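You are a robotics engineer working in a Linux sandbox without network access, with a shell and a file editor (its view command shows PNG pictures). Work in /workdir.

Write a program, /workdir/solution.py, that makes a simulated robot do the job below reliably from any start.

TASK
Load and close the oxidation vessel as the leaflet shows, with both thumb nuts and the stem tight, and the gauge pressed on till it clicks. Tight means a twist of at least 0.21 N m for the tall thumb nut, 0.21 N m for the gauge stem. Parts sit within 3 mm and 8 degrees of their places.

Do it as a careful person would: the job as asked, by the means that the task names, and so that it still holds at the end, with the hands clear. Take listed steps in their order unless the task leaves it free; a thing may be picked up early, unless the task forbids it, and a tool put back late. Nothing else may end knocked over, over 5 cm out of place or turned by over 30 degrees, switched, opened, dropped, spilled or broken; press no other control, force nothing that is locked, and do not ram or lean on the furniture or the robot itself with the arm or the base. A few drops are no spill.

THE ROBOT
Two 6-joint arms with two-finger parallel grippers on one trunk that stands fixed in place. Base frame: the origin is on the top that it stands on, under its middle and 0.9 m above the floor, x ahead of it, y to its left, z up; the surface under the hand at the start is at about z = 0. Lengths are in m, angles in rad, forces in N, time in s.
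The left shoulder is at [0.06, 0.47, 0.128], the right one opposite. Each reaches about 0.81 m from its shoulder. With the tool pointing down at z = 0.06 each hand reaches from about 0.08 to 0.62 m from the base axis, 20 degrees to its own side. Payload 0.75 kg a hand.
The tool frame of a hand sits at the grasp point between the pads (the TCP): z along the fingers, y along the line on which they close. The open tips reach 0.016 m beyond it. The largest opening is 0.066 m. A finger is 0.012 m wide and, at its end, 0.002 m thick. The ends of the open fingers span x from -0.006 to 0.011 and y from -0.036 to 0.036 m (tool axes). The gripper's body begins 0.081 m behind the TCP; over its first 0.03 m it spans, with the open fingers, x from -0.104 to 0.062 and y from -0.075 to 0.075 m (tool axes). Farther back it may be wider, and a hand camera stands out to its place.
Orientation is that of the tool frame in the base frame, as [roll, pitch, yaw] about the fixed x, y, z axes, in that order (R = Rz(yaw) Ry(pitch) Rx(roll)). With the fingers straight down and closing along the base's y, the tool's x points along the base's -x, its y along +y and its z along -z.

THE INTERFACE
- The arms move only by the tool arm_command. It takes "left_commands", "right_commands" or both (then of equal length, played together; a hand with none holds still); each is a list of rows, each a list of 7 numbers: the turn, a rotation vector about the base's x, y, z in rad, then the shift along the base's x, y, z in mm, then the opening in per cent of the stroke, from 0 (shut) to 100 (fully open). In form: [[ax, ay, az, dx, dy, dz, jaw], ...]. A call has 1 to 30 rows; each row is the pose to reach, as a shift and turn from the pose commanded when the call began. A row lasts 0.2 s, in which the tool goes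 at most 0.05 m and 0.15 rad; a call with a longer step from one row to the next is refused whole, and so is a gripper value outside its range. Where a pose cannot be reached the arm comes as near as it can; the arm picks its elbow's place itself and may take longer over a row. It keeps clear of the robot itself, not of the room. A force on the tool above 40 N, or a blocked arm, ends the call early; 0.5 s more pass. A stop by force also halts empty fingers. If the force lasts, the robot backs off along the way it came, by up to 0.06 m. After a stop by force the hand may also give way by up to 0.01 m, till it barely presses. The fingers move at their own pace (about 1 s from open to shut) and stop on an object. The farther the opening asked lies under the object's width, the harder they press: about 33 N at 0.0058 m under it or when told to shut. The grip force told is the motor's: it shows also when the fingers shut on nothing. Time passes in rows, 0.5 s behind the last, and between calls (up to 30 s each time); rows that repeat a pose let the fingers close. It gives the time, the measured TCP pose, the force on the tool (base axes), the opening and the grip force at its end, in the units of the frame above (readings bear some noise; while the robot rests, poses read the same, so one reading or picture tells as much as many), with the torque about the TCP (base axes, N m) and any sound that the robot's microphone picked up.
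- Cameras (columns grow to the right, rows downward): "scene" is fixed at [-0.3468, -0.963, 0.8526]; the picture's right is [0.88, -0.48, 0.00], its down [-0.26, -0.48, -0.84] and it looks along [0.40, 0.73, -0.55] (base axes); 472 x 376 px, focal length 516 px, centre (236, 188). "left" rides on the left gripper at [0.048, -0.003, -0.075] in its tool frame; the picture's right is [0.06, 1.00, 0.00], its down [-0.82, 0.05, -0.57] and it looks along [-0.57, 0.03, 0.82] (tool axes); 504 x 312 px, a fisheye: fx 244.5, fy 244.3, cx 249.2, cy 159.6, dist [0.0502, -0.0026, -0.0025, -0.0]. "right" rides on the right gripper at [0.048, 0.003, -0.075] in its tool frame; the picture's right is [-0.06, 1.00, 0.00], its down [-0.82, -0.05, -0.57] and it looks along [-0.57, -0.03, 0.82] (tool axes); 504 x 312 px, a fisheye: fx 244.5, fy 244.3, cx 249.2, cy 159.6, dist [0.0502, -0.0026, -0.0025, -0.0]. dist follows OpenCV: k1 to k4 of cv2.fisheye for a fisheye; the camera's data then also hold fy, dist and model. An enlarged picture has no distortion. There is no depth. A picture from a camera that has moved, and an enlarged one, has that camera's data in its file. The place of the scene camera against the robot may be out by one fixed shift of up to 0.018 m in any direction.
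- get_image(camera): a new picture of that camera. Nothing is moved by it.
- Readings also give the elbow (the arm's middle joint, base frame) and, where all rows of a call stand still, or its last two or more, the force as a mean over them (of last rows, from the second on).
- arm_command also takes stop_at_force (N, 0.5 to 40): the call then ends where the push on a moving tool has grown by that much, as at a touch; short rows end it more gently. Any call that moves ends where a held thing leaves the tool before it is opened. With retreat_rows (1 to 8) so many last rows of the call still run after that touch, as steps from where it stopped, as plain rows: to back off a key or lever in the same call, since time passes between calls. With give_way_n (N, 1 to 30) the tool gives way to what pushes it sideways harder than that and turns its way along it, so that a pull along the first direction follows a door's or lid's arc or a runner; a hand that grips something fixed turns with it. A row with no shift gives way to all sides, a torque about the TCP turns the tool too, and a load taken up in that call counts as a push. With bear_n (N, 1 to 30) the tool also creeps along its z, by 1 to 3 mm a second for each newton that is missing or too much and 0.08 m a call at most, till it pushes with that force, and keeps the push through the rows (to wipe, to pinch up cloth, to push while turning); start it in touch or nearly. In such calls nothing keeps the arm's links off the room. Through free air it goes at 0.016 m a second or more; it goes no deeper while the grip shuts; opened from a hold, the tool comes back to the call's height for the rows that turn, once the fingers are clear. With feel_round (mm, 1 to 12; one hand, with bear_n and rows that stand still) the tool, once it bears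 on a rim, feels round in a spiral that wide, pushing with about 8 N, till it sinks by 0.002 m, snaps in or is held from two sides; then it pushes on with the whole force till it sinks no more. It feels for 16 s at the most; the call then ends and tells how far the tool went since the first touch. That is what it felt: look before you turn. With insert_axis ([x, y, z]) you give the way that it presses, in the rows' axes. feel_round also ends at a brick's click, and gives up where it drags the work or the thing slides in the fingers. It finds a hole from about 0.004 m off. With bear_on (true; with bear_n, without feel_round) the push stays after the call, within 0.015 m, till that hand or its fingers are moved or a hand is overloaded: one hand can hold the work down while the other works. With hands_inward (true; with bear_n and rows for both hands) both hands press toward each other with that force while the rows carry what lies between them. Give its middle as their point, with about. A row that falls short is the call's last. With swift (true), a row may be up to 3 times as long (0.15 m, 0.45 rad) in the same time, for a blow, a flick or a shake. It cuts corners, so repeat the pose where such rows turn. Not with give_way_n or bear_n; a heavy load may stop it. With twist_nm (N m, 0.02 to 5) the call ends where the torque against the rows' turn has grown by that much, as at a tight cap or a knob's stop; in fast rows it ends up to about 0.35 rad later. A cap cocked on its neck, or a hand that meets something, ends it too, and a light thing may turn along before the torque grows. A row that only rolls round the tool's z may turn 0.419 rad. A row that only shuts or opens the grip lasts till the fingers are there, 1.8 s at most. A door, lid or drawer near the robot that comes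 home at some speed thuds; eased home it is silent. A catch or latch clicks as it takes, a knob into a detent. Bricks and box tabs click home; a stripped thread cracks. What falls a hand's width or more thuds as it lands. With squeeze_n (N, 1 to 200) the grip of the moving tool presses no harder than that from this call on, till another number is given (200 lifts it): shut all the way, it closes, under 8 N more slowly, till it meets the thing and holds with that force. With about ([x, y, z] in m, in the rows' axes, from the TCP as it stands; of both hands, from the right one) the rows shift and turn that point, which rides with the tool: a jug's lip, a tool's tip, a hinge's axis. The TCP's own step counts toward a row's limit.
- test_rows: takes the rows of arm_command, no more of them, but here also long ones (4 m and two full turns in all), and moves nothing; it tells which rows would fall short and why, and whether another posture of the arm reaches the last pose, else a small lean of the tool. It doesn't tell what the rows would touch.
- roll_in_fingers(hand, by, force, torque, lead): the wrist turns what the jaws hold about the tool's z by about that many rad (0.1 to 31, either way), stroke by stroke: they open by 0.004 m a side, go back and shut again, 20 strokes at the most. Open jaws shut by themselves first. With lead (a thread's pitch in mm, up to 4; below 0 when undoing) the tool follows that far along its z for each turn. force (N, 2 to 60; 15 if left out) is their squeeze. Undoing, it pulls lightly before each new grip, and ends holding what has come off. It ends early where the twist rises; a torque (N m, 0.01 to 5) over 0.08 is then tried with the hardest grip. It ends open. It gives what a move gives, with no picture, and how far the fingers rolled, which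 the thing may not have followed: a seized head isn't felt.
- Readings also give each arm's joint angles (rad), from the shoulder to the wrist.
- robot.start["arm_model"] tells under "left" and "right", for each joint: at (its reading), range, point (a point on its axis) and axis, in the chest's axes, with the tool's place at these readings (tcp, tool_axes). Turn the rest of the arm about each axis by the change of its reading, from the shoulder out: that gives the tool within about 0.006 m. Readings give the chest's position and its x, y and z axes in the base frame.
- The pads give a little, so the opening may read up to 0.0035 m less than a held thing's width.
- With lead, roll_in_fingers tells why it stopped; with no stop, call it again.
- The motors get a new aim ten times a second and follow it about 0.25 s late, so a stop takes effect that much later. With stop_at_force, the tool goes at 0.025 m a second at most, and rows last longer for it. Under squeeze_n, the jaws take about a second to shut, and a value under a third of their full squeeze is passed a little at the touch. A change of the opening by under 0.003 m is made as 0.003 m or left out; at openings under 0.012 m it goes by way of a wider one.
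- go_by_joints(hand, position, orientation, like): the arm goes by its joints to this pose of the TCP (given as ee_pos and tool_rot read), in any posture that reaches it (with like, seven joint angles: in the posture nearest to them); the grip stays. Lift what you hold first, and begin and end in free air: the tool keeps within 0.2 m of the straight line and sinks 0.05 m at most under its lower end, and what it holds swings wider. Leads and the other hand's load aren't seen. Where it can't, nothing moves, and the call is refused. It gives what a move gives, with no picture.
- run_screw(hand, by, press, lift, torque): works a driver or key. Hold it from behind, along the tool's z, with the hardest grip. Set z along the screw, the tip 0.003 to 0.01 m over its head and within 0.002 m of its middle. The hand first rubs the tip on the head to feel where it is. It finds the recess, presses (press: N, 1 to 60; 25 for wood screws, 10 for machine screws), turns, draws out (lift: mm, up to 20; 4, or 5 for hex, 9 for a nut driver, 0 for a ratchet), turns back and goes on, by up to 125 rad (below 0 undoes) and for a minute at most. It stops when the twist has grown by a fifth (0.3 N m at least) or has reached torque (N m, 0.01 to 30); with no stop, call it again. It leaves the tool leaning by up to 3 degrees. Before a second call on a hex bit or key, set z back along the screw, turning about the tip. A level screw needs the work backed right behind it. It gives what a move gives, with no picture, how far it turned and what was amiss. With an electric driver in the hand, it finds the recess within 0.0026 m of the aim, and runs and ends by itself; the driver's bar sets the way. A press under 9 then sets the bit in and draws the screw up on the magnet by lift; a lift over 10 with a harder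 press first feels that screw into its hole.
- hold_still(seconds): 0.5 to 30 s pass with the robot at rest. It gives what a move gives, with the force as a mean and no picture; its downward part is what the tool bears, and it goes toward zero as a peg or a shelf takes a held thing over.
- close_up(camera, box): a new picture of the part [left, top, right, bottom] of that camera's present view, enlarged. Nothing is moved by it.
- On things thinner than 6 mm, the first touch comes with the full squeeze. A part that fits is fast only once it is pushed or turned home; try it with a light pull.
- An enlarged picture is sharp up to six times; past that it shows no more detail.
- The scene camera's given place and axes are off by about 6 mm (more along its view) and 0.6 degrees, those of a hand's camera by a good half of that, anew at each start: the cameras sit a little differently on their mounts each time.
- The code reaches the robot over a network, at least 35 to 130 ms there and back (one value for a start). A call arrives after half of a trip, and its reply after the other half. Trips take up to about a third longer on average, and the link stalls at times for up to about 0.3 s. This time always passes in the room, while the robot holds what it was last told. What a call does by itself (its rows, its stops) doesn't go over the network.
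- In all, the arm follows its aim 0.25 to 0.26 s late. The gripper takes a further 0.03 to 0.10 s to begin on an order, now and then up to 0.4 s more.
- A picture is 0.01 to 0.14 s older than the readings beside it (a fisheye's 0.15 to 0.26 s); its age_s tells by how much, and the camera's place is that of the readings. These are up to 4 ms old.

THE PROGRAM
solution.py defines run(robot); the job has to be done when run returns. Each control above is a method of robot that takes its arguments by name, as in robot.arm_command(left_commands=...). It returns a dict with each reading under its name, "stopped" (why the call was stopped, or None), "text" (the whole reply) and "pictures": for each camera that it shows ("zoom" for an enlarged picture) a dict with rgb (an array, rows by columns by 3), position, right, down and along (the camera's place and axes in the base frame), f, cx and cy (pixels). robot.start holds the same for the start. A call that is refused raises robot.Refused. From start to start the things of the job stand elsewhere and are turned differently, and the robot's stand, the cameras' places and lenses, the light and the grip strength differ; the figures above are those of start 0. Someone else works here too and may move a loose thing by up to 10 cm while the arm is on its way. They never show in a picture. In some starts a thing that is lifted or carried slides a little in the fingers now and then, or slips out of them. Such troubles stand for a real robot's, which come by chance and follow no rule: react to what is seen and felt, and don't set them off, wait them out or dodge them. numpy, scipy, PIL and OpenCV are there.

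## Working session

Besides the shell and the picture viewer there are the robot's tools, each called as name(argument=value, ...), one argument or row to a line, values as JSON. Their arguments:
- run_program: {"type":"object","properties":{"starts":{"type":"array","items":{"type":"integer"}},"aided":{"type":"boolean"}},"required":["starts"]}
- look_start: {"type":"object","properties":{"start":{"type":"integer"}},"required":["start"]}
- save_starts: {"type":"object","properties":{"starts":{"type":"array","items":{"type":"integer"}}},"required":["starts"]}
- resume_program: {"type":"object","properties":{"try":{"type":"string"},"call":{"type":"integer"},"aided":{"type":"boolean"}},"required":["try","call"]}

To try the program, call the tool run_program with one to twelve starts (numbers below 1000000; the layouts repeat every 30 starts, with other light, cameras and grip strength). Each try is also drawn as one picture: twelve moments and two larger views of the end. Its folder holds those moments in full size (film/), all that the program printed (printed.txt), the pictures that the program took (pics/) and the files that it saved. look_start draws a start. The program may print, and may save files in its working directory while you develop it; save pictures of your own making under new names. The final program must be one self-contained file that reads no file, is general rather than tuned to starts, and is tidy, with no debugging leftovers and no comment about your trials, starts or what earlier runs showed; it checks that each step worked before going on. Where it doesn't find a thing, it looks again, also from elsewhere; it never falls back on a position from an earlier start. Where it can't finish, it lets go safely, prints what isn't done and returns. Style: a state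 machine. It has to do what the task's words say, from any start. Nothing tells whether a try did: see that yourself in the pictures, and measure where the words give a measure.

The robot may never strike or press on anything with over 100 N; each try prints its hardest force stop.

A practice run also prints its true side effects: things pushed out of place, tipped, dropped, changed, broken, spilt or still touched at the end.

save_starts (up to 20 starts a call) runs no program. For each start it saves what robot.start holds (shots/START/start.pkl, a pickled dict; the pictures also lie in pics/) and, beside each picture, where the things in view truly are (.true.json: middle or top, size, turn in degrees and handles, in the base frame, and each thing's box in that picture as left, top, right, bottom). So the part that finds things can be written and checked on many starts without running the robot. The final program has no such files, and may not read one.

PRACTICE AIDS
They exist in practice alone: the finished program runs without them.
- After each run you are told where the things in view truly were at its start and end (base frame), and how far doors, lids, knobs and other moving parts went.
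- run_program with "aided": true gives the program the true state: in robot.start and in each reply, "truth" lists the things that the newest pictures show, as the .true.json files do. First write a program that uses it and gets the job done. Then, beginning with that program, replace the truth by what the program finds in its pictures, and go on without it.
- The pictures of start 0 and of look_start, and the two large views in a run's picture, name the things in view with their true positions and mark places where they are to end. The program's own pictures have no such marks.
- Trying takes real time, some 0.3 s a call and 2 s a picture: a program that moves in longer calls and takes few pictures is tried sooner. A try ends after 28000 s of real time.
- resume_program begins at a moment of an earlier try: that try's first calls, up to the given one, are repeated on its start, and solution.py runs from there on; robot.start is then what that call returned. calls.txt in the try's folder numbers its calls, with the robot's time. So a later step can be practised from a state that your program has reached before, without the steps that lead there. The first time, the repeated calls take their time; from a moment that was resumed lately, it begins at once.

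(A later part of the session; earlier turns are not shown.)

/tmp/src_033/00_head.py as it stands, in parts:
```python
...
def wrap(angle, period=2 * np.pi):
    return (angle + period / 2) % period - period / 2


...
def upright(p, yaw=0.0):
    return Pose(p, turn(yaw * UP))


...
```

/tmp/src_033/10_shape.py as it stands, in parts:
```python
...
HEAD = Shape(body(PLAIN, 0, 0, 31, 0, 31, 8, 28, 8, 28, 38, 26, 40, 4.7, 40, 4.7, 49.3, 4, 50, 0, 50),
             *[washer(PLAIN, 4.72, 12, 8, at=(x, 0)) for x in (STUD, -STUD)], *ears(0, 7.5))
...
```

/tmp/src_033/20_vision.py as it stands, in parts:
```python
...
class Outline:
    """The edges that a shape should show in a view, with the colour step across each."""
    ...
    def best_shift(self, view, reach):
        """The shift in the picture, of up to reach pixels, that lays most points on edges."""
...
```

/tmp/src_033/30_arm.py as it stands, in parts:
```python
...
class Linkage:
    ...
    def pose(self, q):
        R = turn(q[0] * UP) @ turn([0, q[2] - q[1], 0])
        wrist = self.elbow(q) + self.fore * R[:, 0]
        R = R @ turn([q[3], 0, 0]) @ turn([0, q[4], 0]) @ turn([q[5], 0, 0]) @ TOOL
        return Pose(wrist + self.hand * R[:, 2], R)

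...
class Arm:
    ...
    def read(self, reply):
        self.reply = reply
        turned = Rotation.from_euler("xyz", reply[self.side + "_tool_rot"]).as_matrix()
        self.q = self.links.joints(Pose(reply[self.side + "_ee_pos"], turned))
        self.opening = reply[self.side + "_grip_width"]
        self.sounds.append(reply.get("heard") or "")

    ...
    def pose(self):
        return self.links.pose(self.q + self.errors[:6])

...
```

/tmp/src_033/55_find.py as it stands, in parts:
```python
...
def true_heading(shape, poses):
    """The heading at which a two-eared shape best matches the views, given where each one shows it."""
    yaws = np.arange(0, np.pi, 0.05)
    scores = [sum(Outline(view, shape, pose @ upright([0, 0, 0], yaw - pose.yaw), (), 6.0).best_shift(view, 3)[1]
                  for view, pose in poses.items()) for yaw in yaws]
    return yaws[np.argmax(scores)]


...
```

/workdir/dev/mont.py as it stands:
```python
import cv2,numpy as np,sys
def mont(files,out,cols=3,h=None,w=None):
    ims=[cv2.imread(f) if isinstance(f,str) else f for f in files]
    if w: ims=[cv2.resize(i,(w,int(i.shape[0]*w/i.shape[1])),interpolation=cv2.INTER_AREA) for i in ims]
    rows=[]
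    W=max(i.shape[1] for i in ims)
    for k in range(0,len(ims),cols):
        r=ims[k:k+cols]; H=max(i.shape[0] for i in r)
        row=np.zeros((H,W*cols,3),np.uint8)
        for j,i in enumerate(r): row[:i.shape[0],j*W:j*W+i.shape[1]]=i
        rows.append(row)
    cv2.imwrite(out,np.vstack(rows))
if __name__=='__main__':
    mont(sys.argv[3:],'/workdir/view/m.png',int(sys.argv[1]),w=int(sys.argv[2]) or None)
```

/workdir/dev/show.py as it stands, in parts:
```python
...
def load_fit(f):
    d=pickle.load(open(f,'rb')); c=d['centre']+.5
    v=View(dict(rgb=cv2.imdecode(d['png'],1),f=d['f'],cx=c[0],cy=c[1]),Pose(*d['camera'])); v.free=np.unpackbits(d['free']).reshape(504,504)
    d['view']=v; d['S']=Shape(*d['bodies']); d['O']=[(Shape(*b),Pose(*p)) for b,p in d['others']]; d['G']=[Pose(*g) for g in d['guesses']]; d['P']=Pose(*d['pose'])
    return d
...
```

```bash
cd /workdir; cat exp/hooks.py; cat exp/drop.py; cat dev/show.py; cat dev/cp.py; cat /tmp/sub.py; ls runs | tail -30; df -h /workdir | tail -1
```

```text
import pickle,base64,time,os,io,traceback
np.set_printoptions(precision=2,suppress=True,linewidth=200)
DEV=dict(n=0,calls=0,log=open('log.txt','w'),robot=None,clock=0,job=None)
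def log(*a): print('[%d %.0f]'%(DEV['calls'],DEV['clock']),*[round(x,4) if isinstance(x,float) else x for x in a],file=DEV['log'],flush=True)
class Spy:
    def __init__(s,robot): s.robot=robot; s.start=robot.start; s.Refused=robot.Refused; s.truth={}; s.latest={}; s.keys=set(robot.start); s.note(robot.start)
    def note(s,r):
        seen={}
        for t in r.get('truth',[]): seen.setdefault(t['name'],[]).append(t)
        s.truth.update(seen); s.latest=seen; DEV['clock']=r.get('clock',DEV['clock'])
    def __getattr__(s,name):
        def call(**k):
            try: r=getattr(s.robot,name)(**k)
            except s.Refused as e: DEV['calls']+=1; log('REFUSED',name,e); raise
            DEV['calls']+=1; s.note(r)
            if r.get('stopped'): log('STOP',name,r['stopped'])
            for key,val in r.items():
                if key not in s.keys and 'mean force' not in key and 'joints allow' not in key and 'of its own' not in key and 'stops so far' not in key and key not in('fingers rolled','strokes','stopped','text','truth'): log('NOTE',name,key,val)
            return r
        return call
NAMES={'liner':'glass liner','coil':'copper coil','cover':'white liner cover','spring':'hold-down spring','ring':'black seal ring','head':'steel vessel head','washer':'steel washer','nut':'tall thumb nut','gasket':'copper gasket','stem':'gauge stem','gauge':'pressure gauge'}
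def tz(name): return [(t['centre'],t['tilt'],t['foot_top_z'][0],t['yaw']) for t in DEV['robot'].latest.get(NAMES[name],[])]
def shape_name(shape): return next((k for k,v in globals().items() if v is shape),'mix')
_fit=fit
def fit(view,shape,guesses,stiffness,others=(),tries=4):
    f=_fit(view,shape,guesses,stiffness,others,tries)
    if tries>2:
        DEV['n']+=1; nm='f%03d_%s'%(DEV['n'],shape_name(shape)); os.makedirs('fits',exist_ok=True)
        g=min(guesses,key=lambda g:np.linalg.norm(turn_vector(f.pose.R@g.R.T)))
        log(' ',nm,'q %.2f n %d'%(f.quality,f.count),'p',np.round(f.pose.p*1000,1),'d',np.round((f.pose.at(shape.middle)-g.at(shape.middle))*1000,1),'lean %.1f'%np.degrees(f.pose.lean))
        P=lambda p:(p.p,p.R)
        pickle.dump(dict(png=cv2.imencode('.jpg',view.rgb,[1,95])[1],f=view.f,centre=view.centre,free=np.packbits(view.free),camera=P(view.camera),shape=shape_name(shape),bodies=shape.bodies,guesses=[P(g) for g in guesses],stiffness=stiffness,others=[(o.bodies,P(p)) for o,p in others],pose=P(f.pose),quality=f.quality,truth=DEV['robot'].latest,state=DEV['job'].state.__name__),open('fits/%s.pkl'%nm,'wb'))
    return f
def shared(): return {**{k:v for k,v in globals().items() if isinstance(v,Shape) or isinstance(v,type) and v.__module__==Pose.__module__},**{'K'+k:v for k,v in KINDS.items()},'robot':DEV['robot'],'refused':DEV['robot'].Refused}
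def dumps(job):
    ids={id(v):k for k,v in shared().items()}
    class P(pickle.Pickler):
        def persistent_id(s,o):
            if id(o) in ids: return ids[id(o)]
            if isinstance(o,dict) and 'rgb' in o: return ('pic',{k:v for k,v in o.items() if k!='rgb'},cv2.imencode('.jpg',o['rgb'],[1,93])[1])
    for a in job.arms: a.reply={k:v for k,v in a.reply.items() if k not in('pictures','truth')}
    b=io.BytesIO(); P(b).dump((DEV['calls'],job)); return b.getvalue()
def loads(blob):
    S=shared()
    class U(pickle.Unpickler):
        def persistent_load(s,k): return S[k] if isinstance(k,str) else {**k[1],'rgb':cv2.imdecode(k[2],1)}
    return U(io.BytesIO(blob)).load()
_follow=Arm.follow
def follow(self,poses,*a,**k):
    q0=self.q; ok=_follow(self,poses,*a,**k); g=poses[-1]; e=turn_vector(self.pose.R@g.R.T)
    if np.linalg.norm(e)>.05: log('      big miss',self.side,((self.pose.p-g.p)*1000).round(1),np.degrees(e).round(1),'q0',q0.round(2),'q',self.q.round(2),'dq',((self.q-self.joints(g))*1000).round())
    return ok
Arm.follow=follow
def watch(name):
    state=getattr(Job,name)
    @functools.wraps(state)
    def watched(self):
        os.makedirs('cp',exist_ok=True); p=self.part; tag='%04d_%s_%s'%(DEV['calls'],name,p.name if p else '')
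        if name not in('choose','release'): open('cp/%s.pkl'%tag,'wb').write(dumps(self))
        if name!='choose': log('STATE',name,p and p.name,self.arm and self.arm.side)
        if DEV.get('until') and DEV['until'](self,name): return None
        try: nxt=state(self)
        except Trouble as e: log('TROUBLE',name,e,p and tz(p.name)); raise
        if name=='plan': m=self.move; log('PLAN %.2f'%m.score,m.arm.side,m.hold.grip,'tilt %.0f'%np.degrees(m.hold.tilt),m.arm.joints(p.pose@m.hold),m.rest and (m.rest.p*1000,np.degrees(m.rest.lean).round()))
        if name in('check','reach','find','insert'): log('TRUTH',name,p.name,tz(p.name))
        return nxt
    setattr(Job,name,watched)
for _n in 'survey calibrate take_stock choose find plan reach lift set_down carry align insert screw tighten press release check recover give_up clear_hands report'.split(): watch(_n)
def run(robot):
    r=DEV['robot']=Spy(robot)
    if robot.start['clock']>.01 and 'STATES' in globals(): DEV['calls'],job=loads(base64.b64decode(STATES[-1]))
    else: job=Job(r)
    DEV['job']=job
    if 'prepare' in globals(): prepare(job)
    try: job.run()
    except Exception: log('CRASH',traceback.format_exc()); print(traceback.format_exc()[-600:])
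    if 'afterwards' in globals(): afterwards(job)
# practice only: lets go of parts on the way, to try the recovery
DROP=dict(p=.6,at=None,done=set(),rng=None)
_lift=Job.lift
@functools.wraps(_lift)
def lift(self):
    D=DROP; p=self.part
    if D['rng'] is None:
        D['rng']=np.random.default_rng(int(abs(sum(self.arm.robot.start['left_ee_pos']))*1e6)); D['pick']={id(q):D['rng'].random()<D['p'] for q in self.scene.parts}
    D['at']=None
    if D['pick'][id(p)] and id(p) not in D['done'] and (not self.move.rest or D['rng'].random()<.5): D['at']=D['rng'].uniform(.6,6); D['done'].add(id(p))
    return _lift(self)
Job.lift=lift
_send=Arm.send
def send(self,orders,**o):
    D=DROP; job=DEV['job']
    if D['at'] is None or not job.part.in_hand or self.jaw>0: return _send(self,orders,**o)
    n=int(D['at']/.2)+1
    if n>=len(orders)-1 and job.state.__name__=='lift' or n>len(orders)+8: D['at']-=.2*len(orders); return _send(self,orders,**o)
    D['at']=None; n=max(1,min(n,len(orders)-4)); _send(self,orders[:n+1],**o); self.aim=self.q
    log('DROP',job.part.name,job.held.p); self.open_to(self.opening+.007); self.open_to(0)
    self.reply['stopped']='let go for practice'; return False
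Arm.send=send
_give_up=Job.give_up
@functools.wraps(_give_up)
def give_up(self):
    _give_up(self); sc=self.scene; p=self.part
    if p is None: return self.clear_hands
    log('SKIP',p.name)
    for q in list(sc.parts):
        if q is p or q.base is p and q.name!='ring' or p.name=='liner' and q.name=='spring' or p.name=='head' and not q.seated:
            if q.pose and not q.seated: sc.things.append(Thing(q.name,q.shape,q.pose))
            sc.parts.remove(q); sc.things.remove(q); q.seated=True; q.pose=q.seat()
    return self.choose
Job.give_up=give_up
MOST_FAILURES=4
# show.py RUN cols width fit-numbers...  : overlays of logged fits
exec(open('/workdir/dev/lib.py').read())
def load_fit(f):
    d=pickle.load(open(f,'rb')); c=d['centre']+.5
    v=View(dict(rgb=cv2.imdecode(d['png'],1),f=d['f'],cx=c[0],cy=c[1]),Pose(*d['camera'])); v.free=np.unpackbits(d['free']).reshape(504,504)
    d['view']=v; d['S']=Shape(*d['bodies']); d['O']=[(Shape(*b),Pose(*p)) for b,p in d['others']]; d['G']=[Pose(*g) for g in d['guesses']]; d['P']=Pose(*d['pose'])
    return d
def rundir(r): return sorted(glob.glob('/workdir/runs/%s*'%r))[-1]
if __name__=='__main__':
    R=rundir(sys.argv[1]); ims=[]
    for n in sys.argv[4:]:
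        raw=n.endswith('r'); ds=[load_fit(glob.glob(R+'/fits/f%03d_*'%int(k))[0]) for k in n.rstrip('r').split('+')]
        sc=max(1,int(sys.argv[3])/504)
        im=overlay(ds[0]['view'],[] if raw else [(d['S'],d['P'],d['O']) for d in ds],sc,gamma=.85)
        cv2.putText(im,'%s q%.2f'%(n,ds[0]['quality']),(5,20),0,.7,(0,0,255),2); ims.append(im)
    mont(ims,'/workdir/view/m.png',int(sys.argv[2]),w=int(sys.argv[3]))
# load_cp(run, call) -> job from a checkpoint, offline
exec(open('/workdir/dev/sv.py').read())
import io
class _R:
    class Refused(Exception): pass
def load_cp(run,tag):
    f=sorted(glob.glob('/workdir/runs/%s*/cp/%s*.pkl'%(run,tag)))[0]
    S={**globals(),**{'K'+k:v for k,v in KINDS.items()},'robot':_R,'refused':_R.Refused}
    class U(pickle.Unpickler):
        def persistent_load(s,k): return S[k] if isinstance(k,str) else {**k[1],'rgb':cv2.imdecode(k[2],1)}
        def find_class(s,m,n): return globals()[n] if n in globals() and isinstance(globals()[n],type) else super().find_class(m,n)
    return U(open(f,'rb')).load()[1]
def sub(f,a,b,n=1):
    f='/workdir/src/'+f if '/' not in f else f
    s=open(f).read(); assert a in s,(f,a); open(f,'w').write(s.replace(a,b,n))
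027_start48
028_start48
029_start48
030_start48
031_start31
031_start32
031_start34
031_start35
031_start39
031_start40
031_start44
031_start47
031_start49
031_start52
031_start55
031_start57
032_start32
033_start36
033_start38
033_start41
033_start42
033_start43
033_start45
033_start46
033_start50
033_start51
033_start53
033_start54
033_start56
034_start54
/dev/vda        252G  6.0G   76G   8% /
```

```bash
cd /workdir; cat dev/build.py; cat dev/mock.py; cat dev/dbg.py; cat dev/lg; cat dev/drops.py; ls runs/033_start51 runs/033_start51/* | head -60
```

```text
import sys,glob,base64,re
# usage: build.py [--final] [extra files...]  -> solution.py = src/*.py + extras
parts=[open(f).read().strip('\n') for f in sorted(glob.glob('/workdir/src/*.py'))]
if '--final' in sys.argv: parts=[re.sub(r'(?m)^ *log\(.*\n','',p+'\n').strip('\n') for p in parts]
for f in sys.argv[1:]:
    if f!='--final': parts.append('STATES=[%r]'%base64.b64encode(open(f,'rb').read()) if f.endswith('.pkl') else open(f).read().strip('\n'))
open('/workdir/solution.py','w').write('\n\n\n'.join(parts)+'\n')
compile(open('/workdir/solution.py').read(),'solution.py','exec')
# whole state machine with ideal kinematics and stubbed vision: finds Python errors and planning dead ends
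exec(open('/workdir/dev/sv.py').read())
import traceback
class Mock:
    class Refused(Exception): pass
    def __init__(s,S): s.start=S; s.r={k:v for k,v in S.items()}; s.r.update(stopped=None,text=''); s.t=0; s.calls=0; s.pics=0
    def pose(s,side): return Pose(s.r[side+'_ee_pos'],rpy(s.r[side+'_tool_rot']))
    def arm_command(s,left_commands=None,right_commands=None,**o):
        side='left' if left_commands else 'right'; rows=np.array(left_commands or right_commands); assert 1<=len(rows)<=30,len(rows)
        prev=np.zeros(7); P=s.pose(side)
        for row in rows:
            d=turn_vector(turn(row[:3])@turn(prev[:3]).T); roll=np.linalg.norm(np.cross(d,P.axis))<.01 and not row[3:6].any()
            assert np.linalg.norm(row[3:6]-prev[3:6])<=50 and np.linalg.norm(d)<=(.419 if roll else .15),(row,prev); prev=row
        P=P.moved(rows[-1,3:6]*MM,rows[-1,:3]); s.t+=.65+.2*len(rows); s.calls+=1
        s.r=dict(s.r,stopped=None,heard='snap' if 'bear_n' in o else None); s.r[side+'_moment']=[0,0,.35 if s.job.part.turns_left<.05 else .06]; s.r[side+'_ee_pos']=P.p; s.r[side+'_tool_rot']=Rotation.from_matrix(P.R).as_euler('xyz')
        s.r[side+'_grip_width']=rows[-1,6]*.00066 if rows[-1,6] else s.job.move.hold.width
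        return s.r
    def roll_in_fingers(s,hand,**k): s.t+=20; s.r[hand+'_grip_width']=.04; return dict(s.r,stopped='the twist at the wrist rose to the torque asked for')
    def close_up(s,camera,box):
        a=s.job.arms[camera=='right']; C=s.pose(camera)@a.told_mount; s.pics+=1; s.t+=.3
        return dict(pictures=dict(zoom=dict(rgb=np.zeros((504,504,3),np.uint8),position=C.p,right=C.R[:,0],down=C.R[:,1],along=C.R[:,2],f=600,cx=252,cy=252)))
def fit(view,shape,guesses,*a,**k): return Fit(guesses[0],.8,300)
def tz(n): return []
def likeness(*a): return 1
def log(*a):
    if a[0]=='way': print('[way',job.state.__name__,job.part.name,a[1],']',end=' ')
PLAY=PLAY*0; Arm.order=lambda s,q:q
for k in (range(int(sys.argv[1]),30,int(sys.argv[2])) if len(sys.argv)==3 else map(int,sys.argv[2:])):
    sc=load_found(k); t0=time.time(); r=Mock(pickle.load(open(calfile(k),'rb'))[1]); job=r.job=Job(r)
    S=job.scene; S.leaflet=sc.leaflet; S.vessel.pose=upright(sc.vessel.pose.p,np.pi/2)
    for a,b in zip(S.parts+S.boards,sc.parts+sc.boards): a.pose=a.last_seen=b.pose; a.rib_heading=getattr(b,'rib_heading',None)
    S.parts[5].pose=upright(S.parts[5].pose.p,np.radians(sc.truth[NAMES['head']][0]['yaw']))
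    S.locate=lambda parts,*a,**k:[setattr(p,'pose',p.last_seen) for p in parts]
    S.seen=S.vessel.pose; job.state=job.choose; print('==',k,end=' ')
    try: job.run()
    except Exception: traceback.print_exc(limit=-3,file=sys.stdout)
    print('   sim %.0f s, %d moves, %d pics, cpu %.0f'%(r.t,r.calls,r.pics,time.time()-t0),flush=True)
exec(open('/workdir/dev/sv.py').read())
def setup(k,upto):
    sc=load_found(k)
    for a in sc.arms: a.errors=np.zeros(9)
    sc.vessel.pose=upright(sc.vessel.pose.p,np.pi/2)
    sc.parts[5].pose=upright(sc.parts[5].pose.p,np.radians(sc.truth[NAMES['head']][0]['yaw']))
    for p in sc.parts[:upto]: p.seated=True; p.pose=p.seat()
    sc.seen=sc.vessel.pose
    return sc
#!/bin/bash
# lg RUN_START from to [grep -v pattern]
d=$(ls -d /workdir/runs/$1* | tail -1)
awk -v a=${2:-0} -v b=${3:-99999} '{n=substr($1,2)+0; if($0 !~ /^\[/ || (n>=a && n<=b)) print}' $d/log.txt | grep -v -E "joints allow|of its own|stops so far|${4:-   approach}" | sed -e 's/  */ /g' -e 's/\[ /[/g' -e 's/np.float64//g'| cut -c1-${W:-240}
import sys,glob,re
rows=[]
for f in sorted(glob.glob('/workdir/runs/%s_*/log.txt'%sys.argv[1])):
    L=open(f).read().split('\n'); st=re.search(r'start(\d+)',f)[1]
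    for i,l in enumerate(L):
        m=re.search(r'\[(\d+) (\d+)\] DROP (\w+) (.*)',l)
        if not m: continue
        name=m[3]; out='?'; tr=[]; truth=None; finds=0; rests=0; t1=0; loc=''
        for k in L[i+1:]:
            mm=re.match(r'\[(\d+) (\d+)\] (.*)',k)
            if not mm: continue
            k=mm[3]; t1=int(mm[2])
            if k.startswith('TROUBLE'): tr.append(k.split()[1][:4])
            if k.startswith('located') and not loc: loc=re.sub(r' +',' ',k[8+len(name):])
            if re.match('TRUTH find|TROUBLE (reach|plan)',k) and truth is None and '([' in k: truth=re.findall(r'\(\[([^\]]*)\], (\d+)',k)
            if k.startswith('STATE set_down'): rests+=1
            if k.startswith('SKIP'): out='FAIL'; break
            if k.startswith('STATE insert'): out='ok'
            if k.startswith('STATE') and (k.split()[2]!=name or out=='ok' and k.split()[1]=='check'): break
        h=[float(x) for x in m[4].strip('[]').split()]
        if truth: truth=min(truth,key=lambda t:sum((float(a)-b)**2 for a,b in zip(t[0].split(',')[:2],h))) if not loc else min(truth,key=lambda t:sum((float(a)-float(b))**2 for a,b in zip(t[0].split(','),re.search(r'\[(.*)\]',loc)[1].split())))
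        rows.append((name,st,'@%s'%m[1],'from %s'%h,'-> [%s] %s'%truth if truth else '-> ?','| seen',loc,'|',out,'%ds'%(t1-int(m[2])),'r%d'%rests,','.join(tr[1:])))
for r in sorted(rows):
    if len(sys.argv)<3 or re.search(sys.argv[2],r[0]): print(*r)
runs/033_start51/calls.txt
runs/033_start51/film.png
runs/033_start51/log.txt
runs/033_start51/printed.txt
runs/033_start51/solution.py

runs/033_start51:
calls.txt
cp
film
film.png
fits
log.txt
pics
printed.txt
solution.py

runs/033_start51/cp:
0000_survey_.pkl
0026_calibrate_.pkl
0053_plan_liner.pkl
0053_reach_liner.pkl
0053_take_stock_.pkl
0064_lift_liner.pkl
0067_carry_liner.pkl
0070_recover_liner.pkl
0073_find_liner.pkl
0075_plan_liner.pkl
0075_reach_liner.pkl
0082_recover_liner.pkl
0085_find_liner.pkl
0087_plan_liner.pkl
0087_reach_liner.pkl
0095_lift_liner.pkl
0098_carry_liner.pkl
0100_align_liner.pkl
0103_insert_liner.pkl
0110_check_liner.pkl
0111_plan_coil.pkl
0111_reach_coil.pkl
0119_lift_coil.pkl
0122_carry_coil.pkl
0125_recover_coil.pkl
0128_find_coil.pkl
0130_plan_coil.pkl
0130_reach_coil.pkl
0137_lift_coil.pkl
0140_carry_coil.pkl
0141_align_coil.pkl
0150_insert_coil.pkl
0157_check_coil.pkl
0158_plan_cover.pkl
0158_reach_cover.pkl
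0167_lift_cover.pkl
0170_carry_cover.pkl
0173_recover_cover.pkl
0176_find_cover.pkl
0178_plan_cover.pkl
0179_reach_cover.pkl
0186_recover_cover.pkl
```

```bash
cd /workdir; export OMP_NUM_THREADS=1 OPENBLAS_NUM_THREADS=1; cat dev/lib.py | head -40; cat > /tmp/hy.py <<'E'
exec(open('/workdir/dev/show.py').read().split("if __name__")[0])
for f in sorted(glob.glob('/workdir/runs/03[13]_*/fits/*_HEAD.pkl')):
    d=load_fit(f); t=d['truth'].get('steel vessel head')
    if not t or d['state'] not in('reach','check') or d['P'].lean>.3: continue
    if d['state']=='reach' and np.linalg.inv(d['stiffness'])[0,0]<.005**2: continue
    ty=np.radians(t[0]['yaw']); h=true_heading(HEAD,{d['view']:d['P']})
    print(f.split('/')[3][:11],f.split('/')[-1][:4],d['state'],'q %.2f'%d['quality'],'fit %.0f  heading %.0f'%(np.degrees(wrap(d['P'].yaw-ty,np.pi)),np.degrees(wrap(h-ty,np.pi))),'tilt',t[0]['tilt'])
E
python3 /tmp/hy.py
```

```text
import pickle,glob,sys,os,json,time
for _f in sorted(glob.glob('/workdir/src/*.py')): exec(compile(open(_f).read(),_f,'exec'))
sys.path.insert(0,'/workdir/dev')
from mont import mont
np.set_printoptions(precision=4,suppress=True,linewidth=200)
def rpy(v): return Rotation.from_euler('xyz',v).as_matrix()
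def rawcam(p): return Pose(p['position'],Rotation.from_matrix(np.array([p['right'],p['down'],p['along']]).T).as_matrix())
def overlay(v,items,sc=1,gamma=1.0,crop=False):
    im=(255*(v.rgb[:,:,::-1]/255.)**gamma).astype(np.uint8)
    im=cv2.resize(im,None,fx=sc,fy=sc,interpolation=cv2.INTER_CUBIC); U=[]
    for k,it in enumerate(items):
        o=Outline(v,*it,spacing=4/sc**.5); U.append(o.pixels)
        for p,w,l in zip(o.pixels,o.warm,o.light):
            x,y=np.round((p+.5)*sc-.5).astype(int)
            cv2.rectangle(im,(x,y),(x,y),(255,0,255) if w else (255,255,0) if l else [(0,230,0),(0,0,255)][k%2],-1)
    if crop and len(np.vstack(U)):
        U=np.vstack(U)*sc; a=np.maximum(U.min(0)-20,0).astype(int); b=(U.max(0)+20).astype(int); im=im[a[1]:b[1],a[0]:b[0]]
    return im
def load_survey(d):
    X=pickle.load(open(d+'/survey.pkl','rb')); S,M,shots=X[:3]
    class R: start=S
    arms={s:Arm(R,s) for s in('left','right')}
    for s,a in arms.items(): a.find_camera([sh for t,sh in shots if t==s])
    if len(X)>3:
        for s,a in arms.items(): a.errors=X[3][s]
    return S,arms,shots,X[4:]
031_start31 f092 reach q 0.79 fit 0  heading 1 tilt 0
031_start31 f107 check q 0.72 fit 1  heading 2 tilt 0
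031_start34 f116 reach q 0.63 fit 0  heading 2 tilt 0
031_start34 f131 check q 0.72 fit 1  heading 2 tilt 0
031_start35 f093 reach q 0.75 fit 1  heading -1 tilt 0
031_start35 f120 check q 0.71 fit 1  heading 2 tilt 0
031_start39 f100 reach q 0.77 fit -1  heading -0 tilt 0
031_start39 f117 check q 0.74 fit -1  heading -1 tilt 0
031_start40 f095 reach q 0.80 fit -1  heading -2 tilt 0
031_start40 f110 check q 0.72 fit -1  heading -1 tilt 0
031_start44 f106 reach q 0.66 fit 0  heading 1 tilt 0
031_start44 f121 check q 0.62 fit 1  heading 2 tilt 0
031_start47 f101 reach q 0.56 fit -0  heading 1 tilt 0
031_start47 f116 check q 0.77 fit 0  heading -1 tilt 0
031_start49 f093 reach q 0.67 fit -0  heading 0 tilt 0
031_start49 f112 check q 0.60 fit -1  heading -1 tilt 0
031_start52 f094 reach q 0.65 fit 1  heading 0 tilt 0
031_start52 f109 check q 0.67 fit 0  heading 2 tilt 0
031_start55 f106 reach q 0.64 fit 1  heading 1 tilt 0
031_start55 f119 check q 0.78 fit 1  heading 2 tilt 0
031_start57 f083 reach q 0.68 fit -1  heading -2 tilt 0
033_start36 f051 reach q 0.74 fit 0  heading -1 tilt 0
033_start36 f092 reach q 0.61 fit -1  heading -1 tilt 0
033_start36 f093 reach q 0.61 fit -1  heading -1 tilt 0
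033_start38 f152 reach q 0.78 fit 0  heading -1 tilt 0
033_start38 f170 check q 0.73 fit 0  heading 2 tilt 0
033_start41 f047 reach q 0.69 fit -0  heading -0 tilt 0
033_start41 f062 check q 0.73 fit 0  heading 2 tilt 0
033_start42 f101 reach q 0.80 fit 1  heading 1 tilt 0
033_start42 f106 reach q 0.61 fit 1  heading 2 tilt 0
033_start42 f107 reach q 0.61 fit 1  heading 2 tilt 0
033_start42 f121 check q 0.75 fit 1  heading 76 tilt 0
033_start43 f144 reach q 0.64 fit 1  heading -0 tilt 0
033_start43 f145 reach q 0.64 fit 1  heading -0 tilt 0
033_start43 f151 reach q 0.70 fit 0  heading 0 tilt 0
033_start43 f173 check q 0.69 fit 1  heading 2 tilt 0
033_start45 f055 reach q 0.70 fit 1  heading 2 tilt 0
033_start45 f063 reach q 0.66 fit -0  heading -0 tilt 0
033_start45 f068 reach q 0.65 fit 1  heading 2 tilt 0
033_start45 f082 check q 0.66 fit 0  heading 2 tilt 0
033_start46 f088 reach q 0.03 fit 1  heading -65 tilt 0
033_start46 f090 reach q 0.59 fit -1  heading -2 tilt 0
033_start46 f091 reach q 0.59 fit -1  heading -2 tilt 0
033_start46 f096 reach q 0.63 fit -1  heading -1 tilt 0
033_start46 f097 reach q 0.63 fit -1  heading -1 tilt 0
033_start46 f111 check q 0.65 fit -1  heading -1 tilt 0
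033_start50 f134 reach q 0.62 fit 0  heading 2 tilt 0
033_start50 f135 reach q 0.62 fit 0  heading 2 tilt 0
033_start50 f152 check q 0.73 fit 0  heading 2 tilt 0
033_start51 f236 reach q 0.63 fit -0  heading 1 tilt 0
033_start51 f237 reach q 0.63 fit -0  heading 1 tilt 0
033_start51 f259 reach q 0.40 fit 17  heading 0 tilt 0
033_start51 f260 reach q 0.43 fit -62  heading 0 tilt 0
033_start51 f285 check q 0.65 fit 16  heading 0 tilt 0
033_start53 f108 reach q 0.76 fit -1  heading -0 tilt 0
033_start53 f114 reach q 0.44 fit 0  heading 89 tilt 0
033_start53 f115 reach q 0.44 fit -87  heading -86 tilt 0
033_start53 f141 check q 0.52 fit -1  heading -79 tilt 0
033_start53 f142 check q 0.53 fit -1  heading -87 tilt 0
033_start54 f052 reach q 0.70 fit -1  heading -0 tilt 0
033_start54 f069 reach q 0.71 fit -0  heading -0 tilt 0
033_start54 f083 check q 0.73 fit -0  heading -1 tilt 0
033_start56 f147 reach q 0.74 fit 1  heading 1 tilt 0
```

```bash
cd /workdir; export OMP_NUM_THREADS=1 OPENBLAS_NUM_THREADS=1; python3 dev/show.py 033_start51 3 420 259 260 285; cp view/m.png view/m1.png; python3 dev/show.py 033_start53 3 420 114 115 141; python3 - <<'E'
import cv2,numpy as np
a=cv2.imread('/workdir/view/m1.png');b=cv2.imread('/workdir/view/m.png');cv2.imwrite('/workdir/view/m.png',np.vstack([a,b]))
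E
```

```text
(no output)
```

View /workdir/view/m.png

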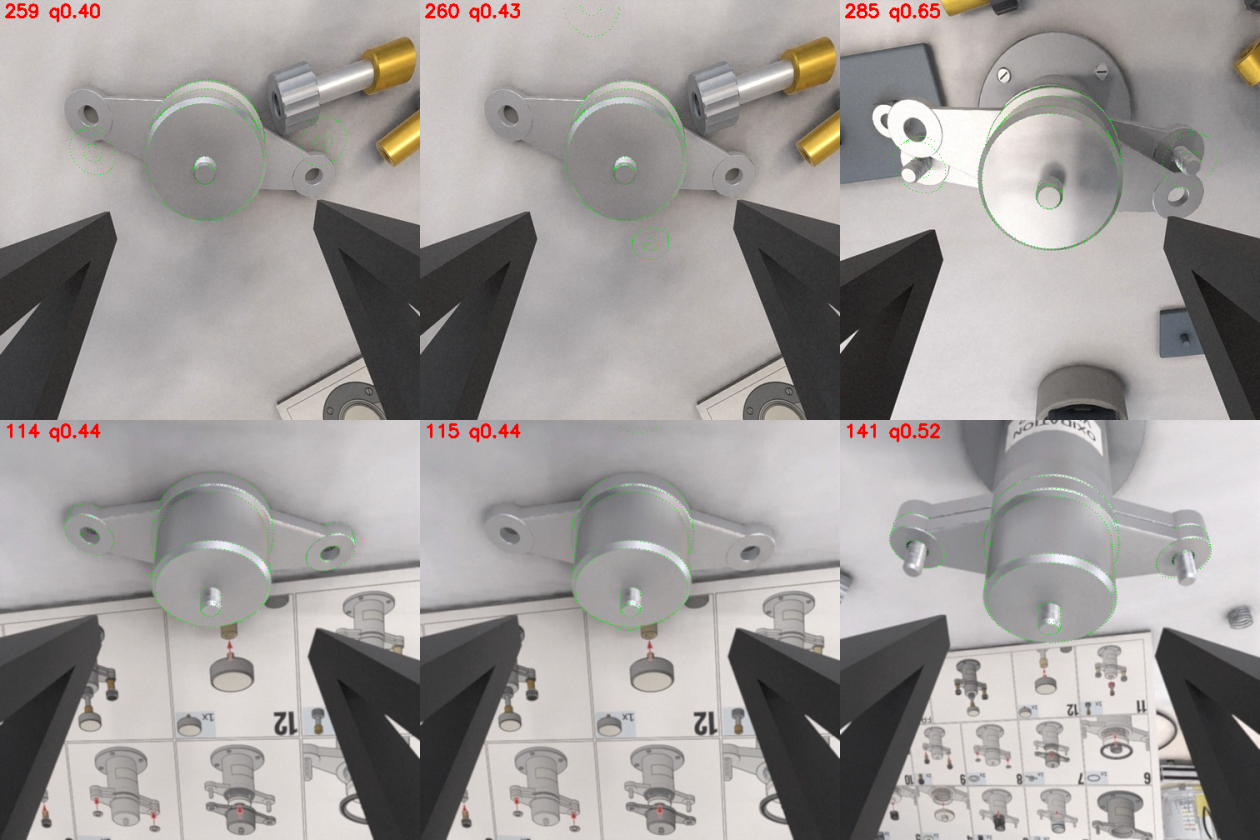

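```bash
cd /workdir; export OMP_NUM_THREADS=1 OPENBLAS_NUM_THREADS=1; cat > /tmp/hy.py <<'E'
exec(open('/workdir/dev/show.py').read().split("if __name__")[0])
def th(shape,view,pose):
    yaws=np.arange(0,np.pi,.05); sc=[]
    for yaw in yaws:
        seen=Outline(view,shape,pose@upright([0,0,0],yaw-pose.yaw),(),6.0)
        sc.append(seen.best_shift(view,3)[1]*len(seen.pixels))
    sc=np.array(sc); k=sc.argmax(); far=abs(wrap(yaws-yaws[k],np.pi))>.2
    return yaws[k],sc[k],sc[far].max(),np.median(sc)
for f in sorted(glob.glob('/workdir/runs/03[13]_*/fits/*_HEAD.pkl')):
    d=load_fit(f); t=d['truth'].get('steel vessel head')
    if not t or d['state'] not in('reach','check') or d['P'].lean>.3: continue
    if d['state']=='reach' and np.linalg.inv(d['stiffness'])[0,0]<.005**2: continue
    ty=np.radians(t[0]['yaw']); h,a,b,c=th(HEAD,d['view'],d['P'])
    print(f.split('/')[3][:11],f.split('/')[-1][:4],d['state'],'q %.2f'%d['quality'],'fit %.0f  heading %.0f'%(np.degrees(wrap(d['P'].yaw-ty,np.pi)),np.degrees(wrap(h-ty,np.pi))),'%.0f %.0f %.0f'%(a,b,c))
E
python3 /tmp/hy.py | awk '{r=($(NF-2)-$NF)/($(NF-1)-$NF+.01); if (r<2.2 || $(NF-3)>3 || $(NF-3)<-3) print}'
```

```text
033_start42 f121 check q 0.75 fit 1  heading 2 248 239 204
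033_start46 f088 reach q 0.03 fit 1  heading -65 31 27 16
```

```bash
cd /workdir; python3 dev/drops.py 033 'washer|gasket|ring$' | cut -c1-230
```

```text
gasket 41 @664 from [0.27, -0.12, 0.13] -> [0.271, -0.116, 0.001] 0 | seen  0.82 [ 0.27 -0.12 -0. ] 0.0 | FAIL 17s r0 plan,plan,plan,plan
gasket 45 @600 from [0.34, 0.07, 0.17] -> [0.332, 0.07, 0.14] 35 | seen  | ok 147s r0 chec,reac
gasket 46 @624 from [0.22, -0.17, 0.14] -> [0.238, -0.178, 0.001] 0 | seen  0.75 [ 0.23 -0.18 -0. ] 0.0 | FAIL 18s r0 plan,plan,plan,plan
gasket 50 @806 from [0.33, -0.03, 0.17] -> [0.329, -0.022, 0.139] 26 | seen  | FAIL 242s r0 chec,chec,chec,chec
gasket 51 @1017 from [0.14, -0.13, 0.1] -> [0.138, -0.128, 0.006] 155 | seen  0.64 [ 0.13 -0.13 -0. ] 0.0 | FAIL 17s r0 plan,plan,plan,plan
gasket 54 @674 from [0.34, -0.03, 0.16] -> [0.337, -0.028, 0.136] 38 | seen  0.28 [ 0.21 0.3 -0. ] 0.0 | FAIL 221s r0 chec,chec,chec,plan
ring 36 @125 from [0.33, -0.01, 0.14] -> [0.334, 0.003, 0.115] 65 | seen  | FAIL 239s r0 chec,chec,chec,chec
ring 38 @247 from [0.2, 0.18, 0.09] -> [0.193, 0.181, 0.013] 14 | seen  0.73 [0.19 0.18 0.01] 0.0 | ok 54s r0 
ring 41 @168 from [0.14, 0.21, 0.06] -> [0.144, 0.215, 0.013] 16 | seen  0.66 [0.14 0.22 0.01] 0.0 | FAIL 15s r0 plan,plan,plan,plan
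ring 46 @207 from [0.21, 0.09, 0.11] -> [0.206, 0.088, 0.002] 0 | seen  0.8 [0.2 0.09 0. ] 0.0 | FAIL 17s r0 plan,plan,plan,plan
ring 50 @269 from [0.34, -0.03, 0.14] -> [0.342, -0.029, 0.104] 28 | seen  | ? 217s r0 chec,chec,chec
ring 51 @313 from [0.29, 0.23, 0.09] -> [0.291, 0.222, 0.015] 11 | seen  0.57 [0.28 0.22 0.01] 0.0 | ok 84s r0 reac
ring 53 @201 from [0.27, 0.31, 0.09] -> [0.269, 0.316, 0.015] 9 | seen  0.58 [0.27 0.31 0. ] 0.0 | FAIL 16s r0 plan,plan,plan,plan
ring 54 @146 from [0.29, 0.04, 0.13] -> [0.242, 0.063, 0.002] 180 | seen  0.8 [0.24 0.06 0. ] 0.0 | FAIL 18s r0 plan,plan,plan,plan
spring 43 @167 from [0.17, 0.12, 0.13] -> [0.176, 0.123, 0.008] 0 | seen  0.35 [0.17 0.12 0.01] 0.0 | ok 80s r0 
washer 38 @343 from [0.13, 0.1, 0.06] -> [0.128, 0.096, 0.009] 0 | seen  0.8 [0.13 0.1 0.01] 0.0 | FAIL 17s r0 plan,plan,plan,plan
washer 38 @367 from [0.15, 0.13, 0.09] -> [0.147, 0.123, 0.017] 0 | seen  0.79 [0.15 0.13 0.01] 0.0 | ok 97s r0 
washer 41 @224 from [0.34, 0.03, 0.13] -> [0.35, 0.049, 0.001] 0 | seen  0.77 [ 0.35 0.05 -0. ] 0.0 | FAIL 17s r0 plan,plan,plan,plan
washer 41 @252 from [0.32, -0.1, 0.13] -> [0.321, -0.104, 0.001] 0 | seen  0.65 [ 0.32 -0.1 0.01] 0.0 | FAIL 19s r0 plan,plan,plan,plan
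washer 42 @256 from [0.12, 0.27, 0.07] -> [0.119, 0.251, 0.009] 180 | seen  0.75 [0.12 0.25 0.01] 0.0 | FAIL 85s r0 reac,plan,reac,plan
washer 43 @293 from [0.23, 0.17, 0.11] -> [0.233, 0.188, 0.009] 0 | seen  0.7 [0.23 0.19 0.01] 0.0 | ok 109s r0 plan,plan,plan
washer 45 @213 from [0.35, 0.14, 0.13] -> [0.383, 0.134, 0.001] 180 | seen  0.75 [ 0.39 0.14 -0. ] 0.0 | FAIL 17s r0 plan,plan,plan,plan
washer 46 @285 from [0.2, 0.02, 0.12] -> [0.203, 0.02, 0.001] 0 | seen  0.79 [ 0.2 0.02 -0. ] 0.0 | FAIL 20s r0 plan,plan,plan,plan
washer 46 @311 from [0.28, -0.09, 0.13] -> [0.203, 0.02, 0.001] 0 | seen  0.73 [ 0.2 0.02 -0. ] 0.0 | FAIL 21s r0 plan,plan,plan,plan
washer 50 @452 from [0.31, 0.07, 0.13] -> [0.312, 0.071, 0.001] 0 | seen  0.77 [ 0.31 0.07 -0. ] 0.0 | FAIL 20s r0 plan,plan,plan,plan
washer 53 @277 from [0.3, 0.2, 0.12] -> [0.297, 0.201, 0.001] 0 | seen  0.8 [ 0.3 0.2 -0. ] 0.0 | FAIL 17s r0 plan,plan,plan,plan
washer 54 @241 from [0.35, 0.03, 0.13] -> [0.419, 0.018, 0.001] 0 | seen  0.52 [0.42 0.02 0.02] 0.0 | FAIL 65s r0 plan,plan,lift,plan
```

```bash
cd /workdir; grep -n "closed" runs/033_start54/log.txt | head -40; ls runs/033_start54/cp | sed -n '60,400p' | tr '\n' ' ' | cut -c1-3500
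```

```text
68:[64 145] closed 0.0456 9.7
163:[143 313] closed 0.0056 13.1
218:[168 354] closed 0.0556 32.7
275:[210 431] closed 0.0556 32.9
317:[238 479] closed 0.0191 18.0
373:[272 548] closed 0.0 3.3
399:[291 576] closed 0.0184 18.3
467:[354 690] closed 0.0266 32.7
492:[371 719] closed 0.0262 33.5
514:[389 754] closed 0.0264 33.1
589:[440 860] closed 0.0391 32.8
621:[462 893] closed 0.0262 33.2
649:[484 932] closed 0.0266 32.9
672:[503 967] closed 0.0266 32.9
842:[671 1231] closed 0.0231 19.0
926:[839 1485] closed 0.0271 32.5
949:[858 1521] closed 0.0183 33.1
975:[878 1566] closed 0.027 32.8
997:[895 1596] closed 0.018 32.7
1027:[916 1628] closed 0.027 32.9
1163:[1020 1797] closed 0.0513 33.1
0199_reach_head.pkl 0209_lift_head.pkl 0212_carry_head.pkl 0214_align_head.pkl 0218_insert_head.pkl 0225_check_head.pkl 0226_plan_washer.pkl 0227_reach_washer.pkl 0237_lift_washer.pkl 0240_carry_washer.pkl 0243_recover_washer.pkl 0246_find_washer.pkl 0250_plan_washer.pkl 0250_reach_washer.pkl 0254_find_washer.pkl 0254_plan_washer.pkl 0254_recover_washer.pkl 0256_find_washer.pkl 0256_plan_washer.pkl 0256_recover_washer.pkl 0258_plan_washer.pkl 0258_reach_washer.pkl 0271_lift_washer.pkl 0272_recover_washer.pkl 0275_give_up_washer.pkl 0275_plan_washer.pkl 0275_recover_washer.pkl 0276_reach_washer.pkl 0290_lift_washer.pkl 0292_recover_washer.pkl 0295_find_washer.pkl 0331_plan_washer.pkl 0331_reach_washer.pkl 0335_find_washer.pkl 0335_plan_washer.pkl 0335_recover_washer.pkl 0337_find_washer.pkl 0337_plan_washer.pkl 0337_recover_washer.pkl 0339_find_washer.pkl 0339_plan_washer.pkl 0339_recover_washer.pkl 0341_give_up_washer.pkl 0341_plan_nut.pkl 0341_plan_washer.pkl 0341_reach_nut.pkl 0341_recover_washer.pkl 0353_lift_nut.pkl 0356_set_down_nut.pkl 0357_recover_nut.pkl 0360_find_nut.pkl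 0362_plan_nut.pkl 0362_reach_nut.pkl 0370_lift_nut.pkl 0373_set_down_nut.pkl 0380_plan_nut.pkl 0381_reach_nut.pkl 0388_lift_nut.pkl 0391_carry_nut.pkl 0393_align_nut.pkl 0412_insert_nut.pkl 0414_screw_nut.pkl 0425_recover_nut.pkl 0428_check_nut.pkl 0429_find_nut.pkl 0429_recover_nut.pkl 0431_plan_nut.pkl 0431_reach_nut.pkl 0439_lift_nut.pkl 0442_set_down_nut.pkl 0448_plan_nut.pkl 0448_reach_nut.pkl 0461_lift_nut.pkl 0464_set_down_nut.pkl 0473_give_up_nut.pkl 0473_plan_nut.pkl 0474_reach_nut.pkl 0483_lift_nut.pkl 0486_set_down_nut.pkl 0493_plan_nut.pkl 0493_reach_nut.pkl 0502_lift_nut.pkl 0505_carry_nut.pkl 0507_align_nut.pkl 0512_insert_nut.pkl 0514_screw_nut.pkl 0548_check_nut.pkl 0549_plan_nut.pkl 0549_reach_nut.pkl 0564_tighten_nut.pkl 0575_check_nut.pkl 0576_find_nut.pkl 0576_recover_nut.pkl 0614_check_nut.pkl 0615_plan_nut.pkl 0615_reach_nut.pkl 0622_tighten_nut.pkl 0629_check_nut.pkl 0630_plan_nut.pkl 0630_reach_nut.pkl 0630_recover_nut.pkl 0637_tighten_nut.pkl 0644_check_nut.pkl 0645_plan_nut.pkl 0645_reach_nut.pkl 0645_recover_nut.pkl 0653_tighten_nut.pkl 0660_check_nut.pkl 0661_give_up_nut.pkl 0661_plan_gasket.pkl 0661_reach_gasket.pkl 0661_recover_nut.pkl 0670_lift_gasket.pkl 0673_carry_gasket.pkl 0676_recover_gasket.pkl 0679_find_gasket.pkl 0716_check_gasket.pkl 0717_find_gasket.pkl 0717_recover_gasket.pkl 0754_check_gasket.pkl 0755_find_gasket.pkl 0755_recover_gasket.pkl 0792_check_gasket.pkl 0793_find_gasket.pkl 0793_recover_gasket.pkl 0829_give_up_gasket.pkl 0829_plan_gasket.pkl 0829_plan_stem.pkl 0829_reach_stem.pkl 0829_recover_gasket.pkl 0838_lift_stem.pkl 0841_set_down_stem.pkl 0848_plan_stem.pkl 0848_reach_stem.pkl 0857_lift_stem.pkl 0860_set_down_stem.pkl 0863_recover_stem.pkl 0866_find_stem.pkl 0868_plan_stem.pkl 0868_reach_stem.pkl 0877_lift_stem.pkl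 0880_set_down_stem.pkl 0887_plan_stem.pkl 0887_reach_stem.pkl 0894_lift_stem.pkl 0897_set_down_stem.pkl 0906_plan_stem.pkl 0906_reach_stem.pkl 0915_lift_stem.pkl 0918_carry_stem.pkl 0920_align_stem.pkl 0925_insert_stem.pkl 0927_recover_stem.pkl 0928_carry_stem.pkl 0929_align_stem.pkl 0937_insert_stem.pkl 0939_screw_stem.pkl 0963_check_stem.pkl 0964_plan_stem.pkl 0964_reach_stem.pkl 0973_tighten_stem.pkl 0988_check_stem.pkl 0989_plan_stem.pkl 0989_reach_stem.pkl 0996_tighten_stem.pkl 1006_check_stem.pkl 1007_plan_gauge.pkl 1007_reach_gauge.pkl 1009_recover_gauge.pkl 1012_plan_gauge.pkl 1012_rea
```

```bash
cd /workdir; grep -n "WASHER\|GASKET\| f.*_RING" runs/033_start42/log.txt | sed -n '1,40p' | cut -c1-100;  grep -n "GASKET" runs/033_start41/log.txt | head -5 | cut -c1-100
```

```text
231:[162 326]   f076_RING q 0.74 n 322 p [ 94.6 290.1  15.8] d [-1.   0.6 -0.6] lean 0.2
234:[165 332]   f077_RING q 0.66 n 443 p [ 94.7 290.   15.8] d [ 0.1 -0.1 -0. ] lean 0.2
236:[167 333]   f078_RING q 0.64 n 468 p [ 94.6 290.   15.8] d [-0.1 -0.   0. ] lean 0.3
241:[170 336]   f079_RING q 0.56 n 410 p [ 94.1 289.5  57.7] d [-0.4 -0.2 -0.2] lean 0.9
242:[170 336]   f080_RING q 0.56 n 410 p [ 94.1 289.5  57.7] d [-0.4 -0.2 -0.2] lean 0.9
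246:[173 345]   f081_RING q 0.55 n 376 p [290.7  19.6 131.6] d [-0. -0.  0.] lean 0.8
247:[173 345]   f082_RING q 0.55 n 376 p [290.7  19.6 131.6] d [-0. -0.  0.] lean 0.7
252:[176 351]   f084_RING q 0.62 n 355 p [290.3  20.7 113.4] d [ 0.   0.  -0.1] lean 0.4
253:[176 351]   f085_RING q 0.62 n 355 p [290.3  20.7 113.4] d [ 0.   0.  -0.1] lean 0.4
257:[178 353]   f087_RING q 0.61 n 344 p [290.2  20.8 110.8] d [ 0. -0. -0.] lean 0.3
258:[178 353]   f088_RING q 0.61 n 344 p [290.2  20.8 110.8] d [ 0. -0. -0.] lean 0.3
265:[182 357]   f091_RING q 0.63 n 469 p [289.8  21.3  86.2] d [-0.4  0.3 -0.8] lean 0.6
266:[182 357]   f092_RING q 0.63 n 469 p [289.8  21.3  86.2] d [-0.4  0.3 -0.9] lean 0.7
288:[197 378]   f099_RING q 0.59 n 547 p [289.3  21.7  86.4] d [0.1 0.3 1.4] lean 0.4
289:[197 378]   f100_RING q 0.59 n 547 p [289.4  21.7  87.3] d [0.2 0.4 2.4] lean 2.7
361:[246 472]   f122_WASHER q 0.74 n 182 p [127.3 228.7  13.9] d [-0.3  1.2 -2.3] lean 0.1
363:[248 475]   f123_WASHER q 0.70 n 364 p [127.4 228.5  15. ] d [ 0.2 -0.2  1. ] lean 0.2
365:[250 476]   f124_WASHER q 0.66 n 408 p [127.4 228.4  15. ] d [ 0.  -0.1 -0. ] lean 0.1
367:[252 477]   f125_WASHER q 0.65 n 410 p [127.6 228.5  15.1] d [0.2 0.1 0.1] lean 0.1
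372:[255 480]   f126_WASHER q 0.58 n 342 p [126.3 229.9  57.6] d [-0.3 -0.2 -0.3] lean 0.2
373:[255 480]   f127_WASHER q 0.59 n 342 p [126.1 229.8  57.4] d [-0.4 -0.2 -0.6] lean 0.4
388:[267 507]   f128_WASHER q 0.71 n 184 p [118.9 251.7   6.6] d [-0.5  0.5 -1. ] lean 0.1
391:[270 513]   f129_WASHER q 0.64 n 362 p [118.9 251.8   7.3] d [-0.   0.1  0.7] lean 0.2
392:[270 513]   f130_WASHER q 0.64 n 363 p [118.9 251.8   7.3] d [0.  0.1 0.7] lean 0.6
394:[272 514]   f131_WASHER q 0.37 n 400 p [119.6 246.4   8.3] d [ 0.7 -5.5  1. ] lean 0.3
395:[272 514]   f132_WASHER q 0.64 n 395 p [120.  245.8   6.9] d [ 1.1 -6.  -0.4] lean 0.5
400:[274 516]   f133_WASHER q 0.64 n 398 p [121.  240.7   7.2] d [ 1.1 -5.1  0.2] lean 0.2
403:[276 516]   f134_WASHER q 0.64 n 395 p [122.  236.2   7. ] d [ 0.9 -4.5 -0.2] lean 0.2
404:[276 516]   f135_WASHER q 0.64 n 395 p [122.1 236.1   6.9] d [ 1.  -4.6 -0.3] lean 0.4
425:[284 538]   f136_WASHER q 0.74 n 181 p [122.8 236.5   4.7] d [ 0.8  0.2 -3. ] lean 0.1
432:[288 546]   f137_WASHER q 0.57 n 367 p [121.9 230.9   5.3] d [-0.9 -5.6  0.6] lean 0.1
433:[288 546]   f138_WASHER q 0.59 n 373 p [121.  230.7   6.9] d [-1.9 -5.8  2.2] lean 0.2
441:[292 555]   f139_WASHER q 0.59 n 375 p [120.5 226.1   6.9] d [-1.4 -4.8  1.7] lean 0.3
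442:[292 555]   f140_WASHER q 0.60 n 374 p [120.7 226.1   6.7] d [-1.2 -4.8  1.4] lean 0.8
446:[294 558]   f141_WASHER q 0.56 n 358 p [121.  225.2   5.7] d [ 0.5 -0.9 -1.3] lean 0.1
447:[294 558]   f142_WASHER q 0.56 n 358 p [121.  225.2   5.7] d [ 0.4 -0.9 -1.2] lean 0.3
452:[296 560]   f143_WASHER q 0.10 n 413 p [121.2 223.9   5.8] d [ 0.2 -1.2  0.1] lean 0.0
453:[296 560]   f144_WASHER q 0.58 n 418 p [121.3 218.4   6.2] d [ 0.3 -6.8  0.6] lean 1.3
456:[298 561]   f145_WASHER q 0.20 n 411 p [122.6 213.9   6.5] d [ 1.3 -4.5  0.2] lean 0.0
457:[298 561]   f146_WASHER q 0.60 n 411 p [122.4 213.3   6.7] d [ 1.1 -5.1  0.5] lean 0.6
754:[656 1197]   f210_GASKET q 0.78 n 203 p [ 195.2 -235.1   16.2] d [-1.8  2.3 -1. ] lean 0.0
756:[658 1200]   f211_GASKET q 0.64 n 381 p [ 195.1 -234.8   15.9] d [-0.1  0.3 -0.3] lean 0.2
758:[660 1201]   f212_GASKET q 0.63 n 429 p [ 195.6 -235.9   15.1] d [ 0.5 -1.1 -0.7] lean 0.2
759:[660 1201]   f213_GASKET q 0.63 n 430 p [ 195.6 -235.9   15.2] d [ 0.5 -1.1 -0.7] lean 0.8
764:[663 1204]   f214_GASKET q 0.61 n 379 p [ 194.8 -237.8   55.2] d [ 0.4  0.6 -0.2] lean 0.8
```

```bash
cd /workdir; export OMP_NUM_THREADS=1 OPENBLAS_NUM_THREADS=1; python3 dev/show.py 033_start42 3 450 76r 122r 128r 131r 210r 211r
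```

```text
(no output)
```

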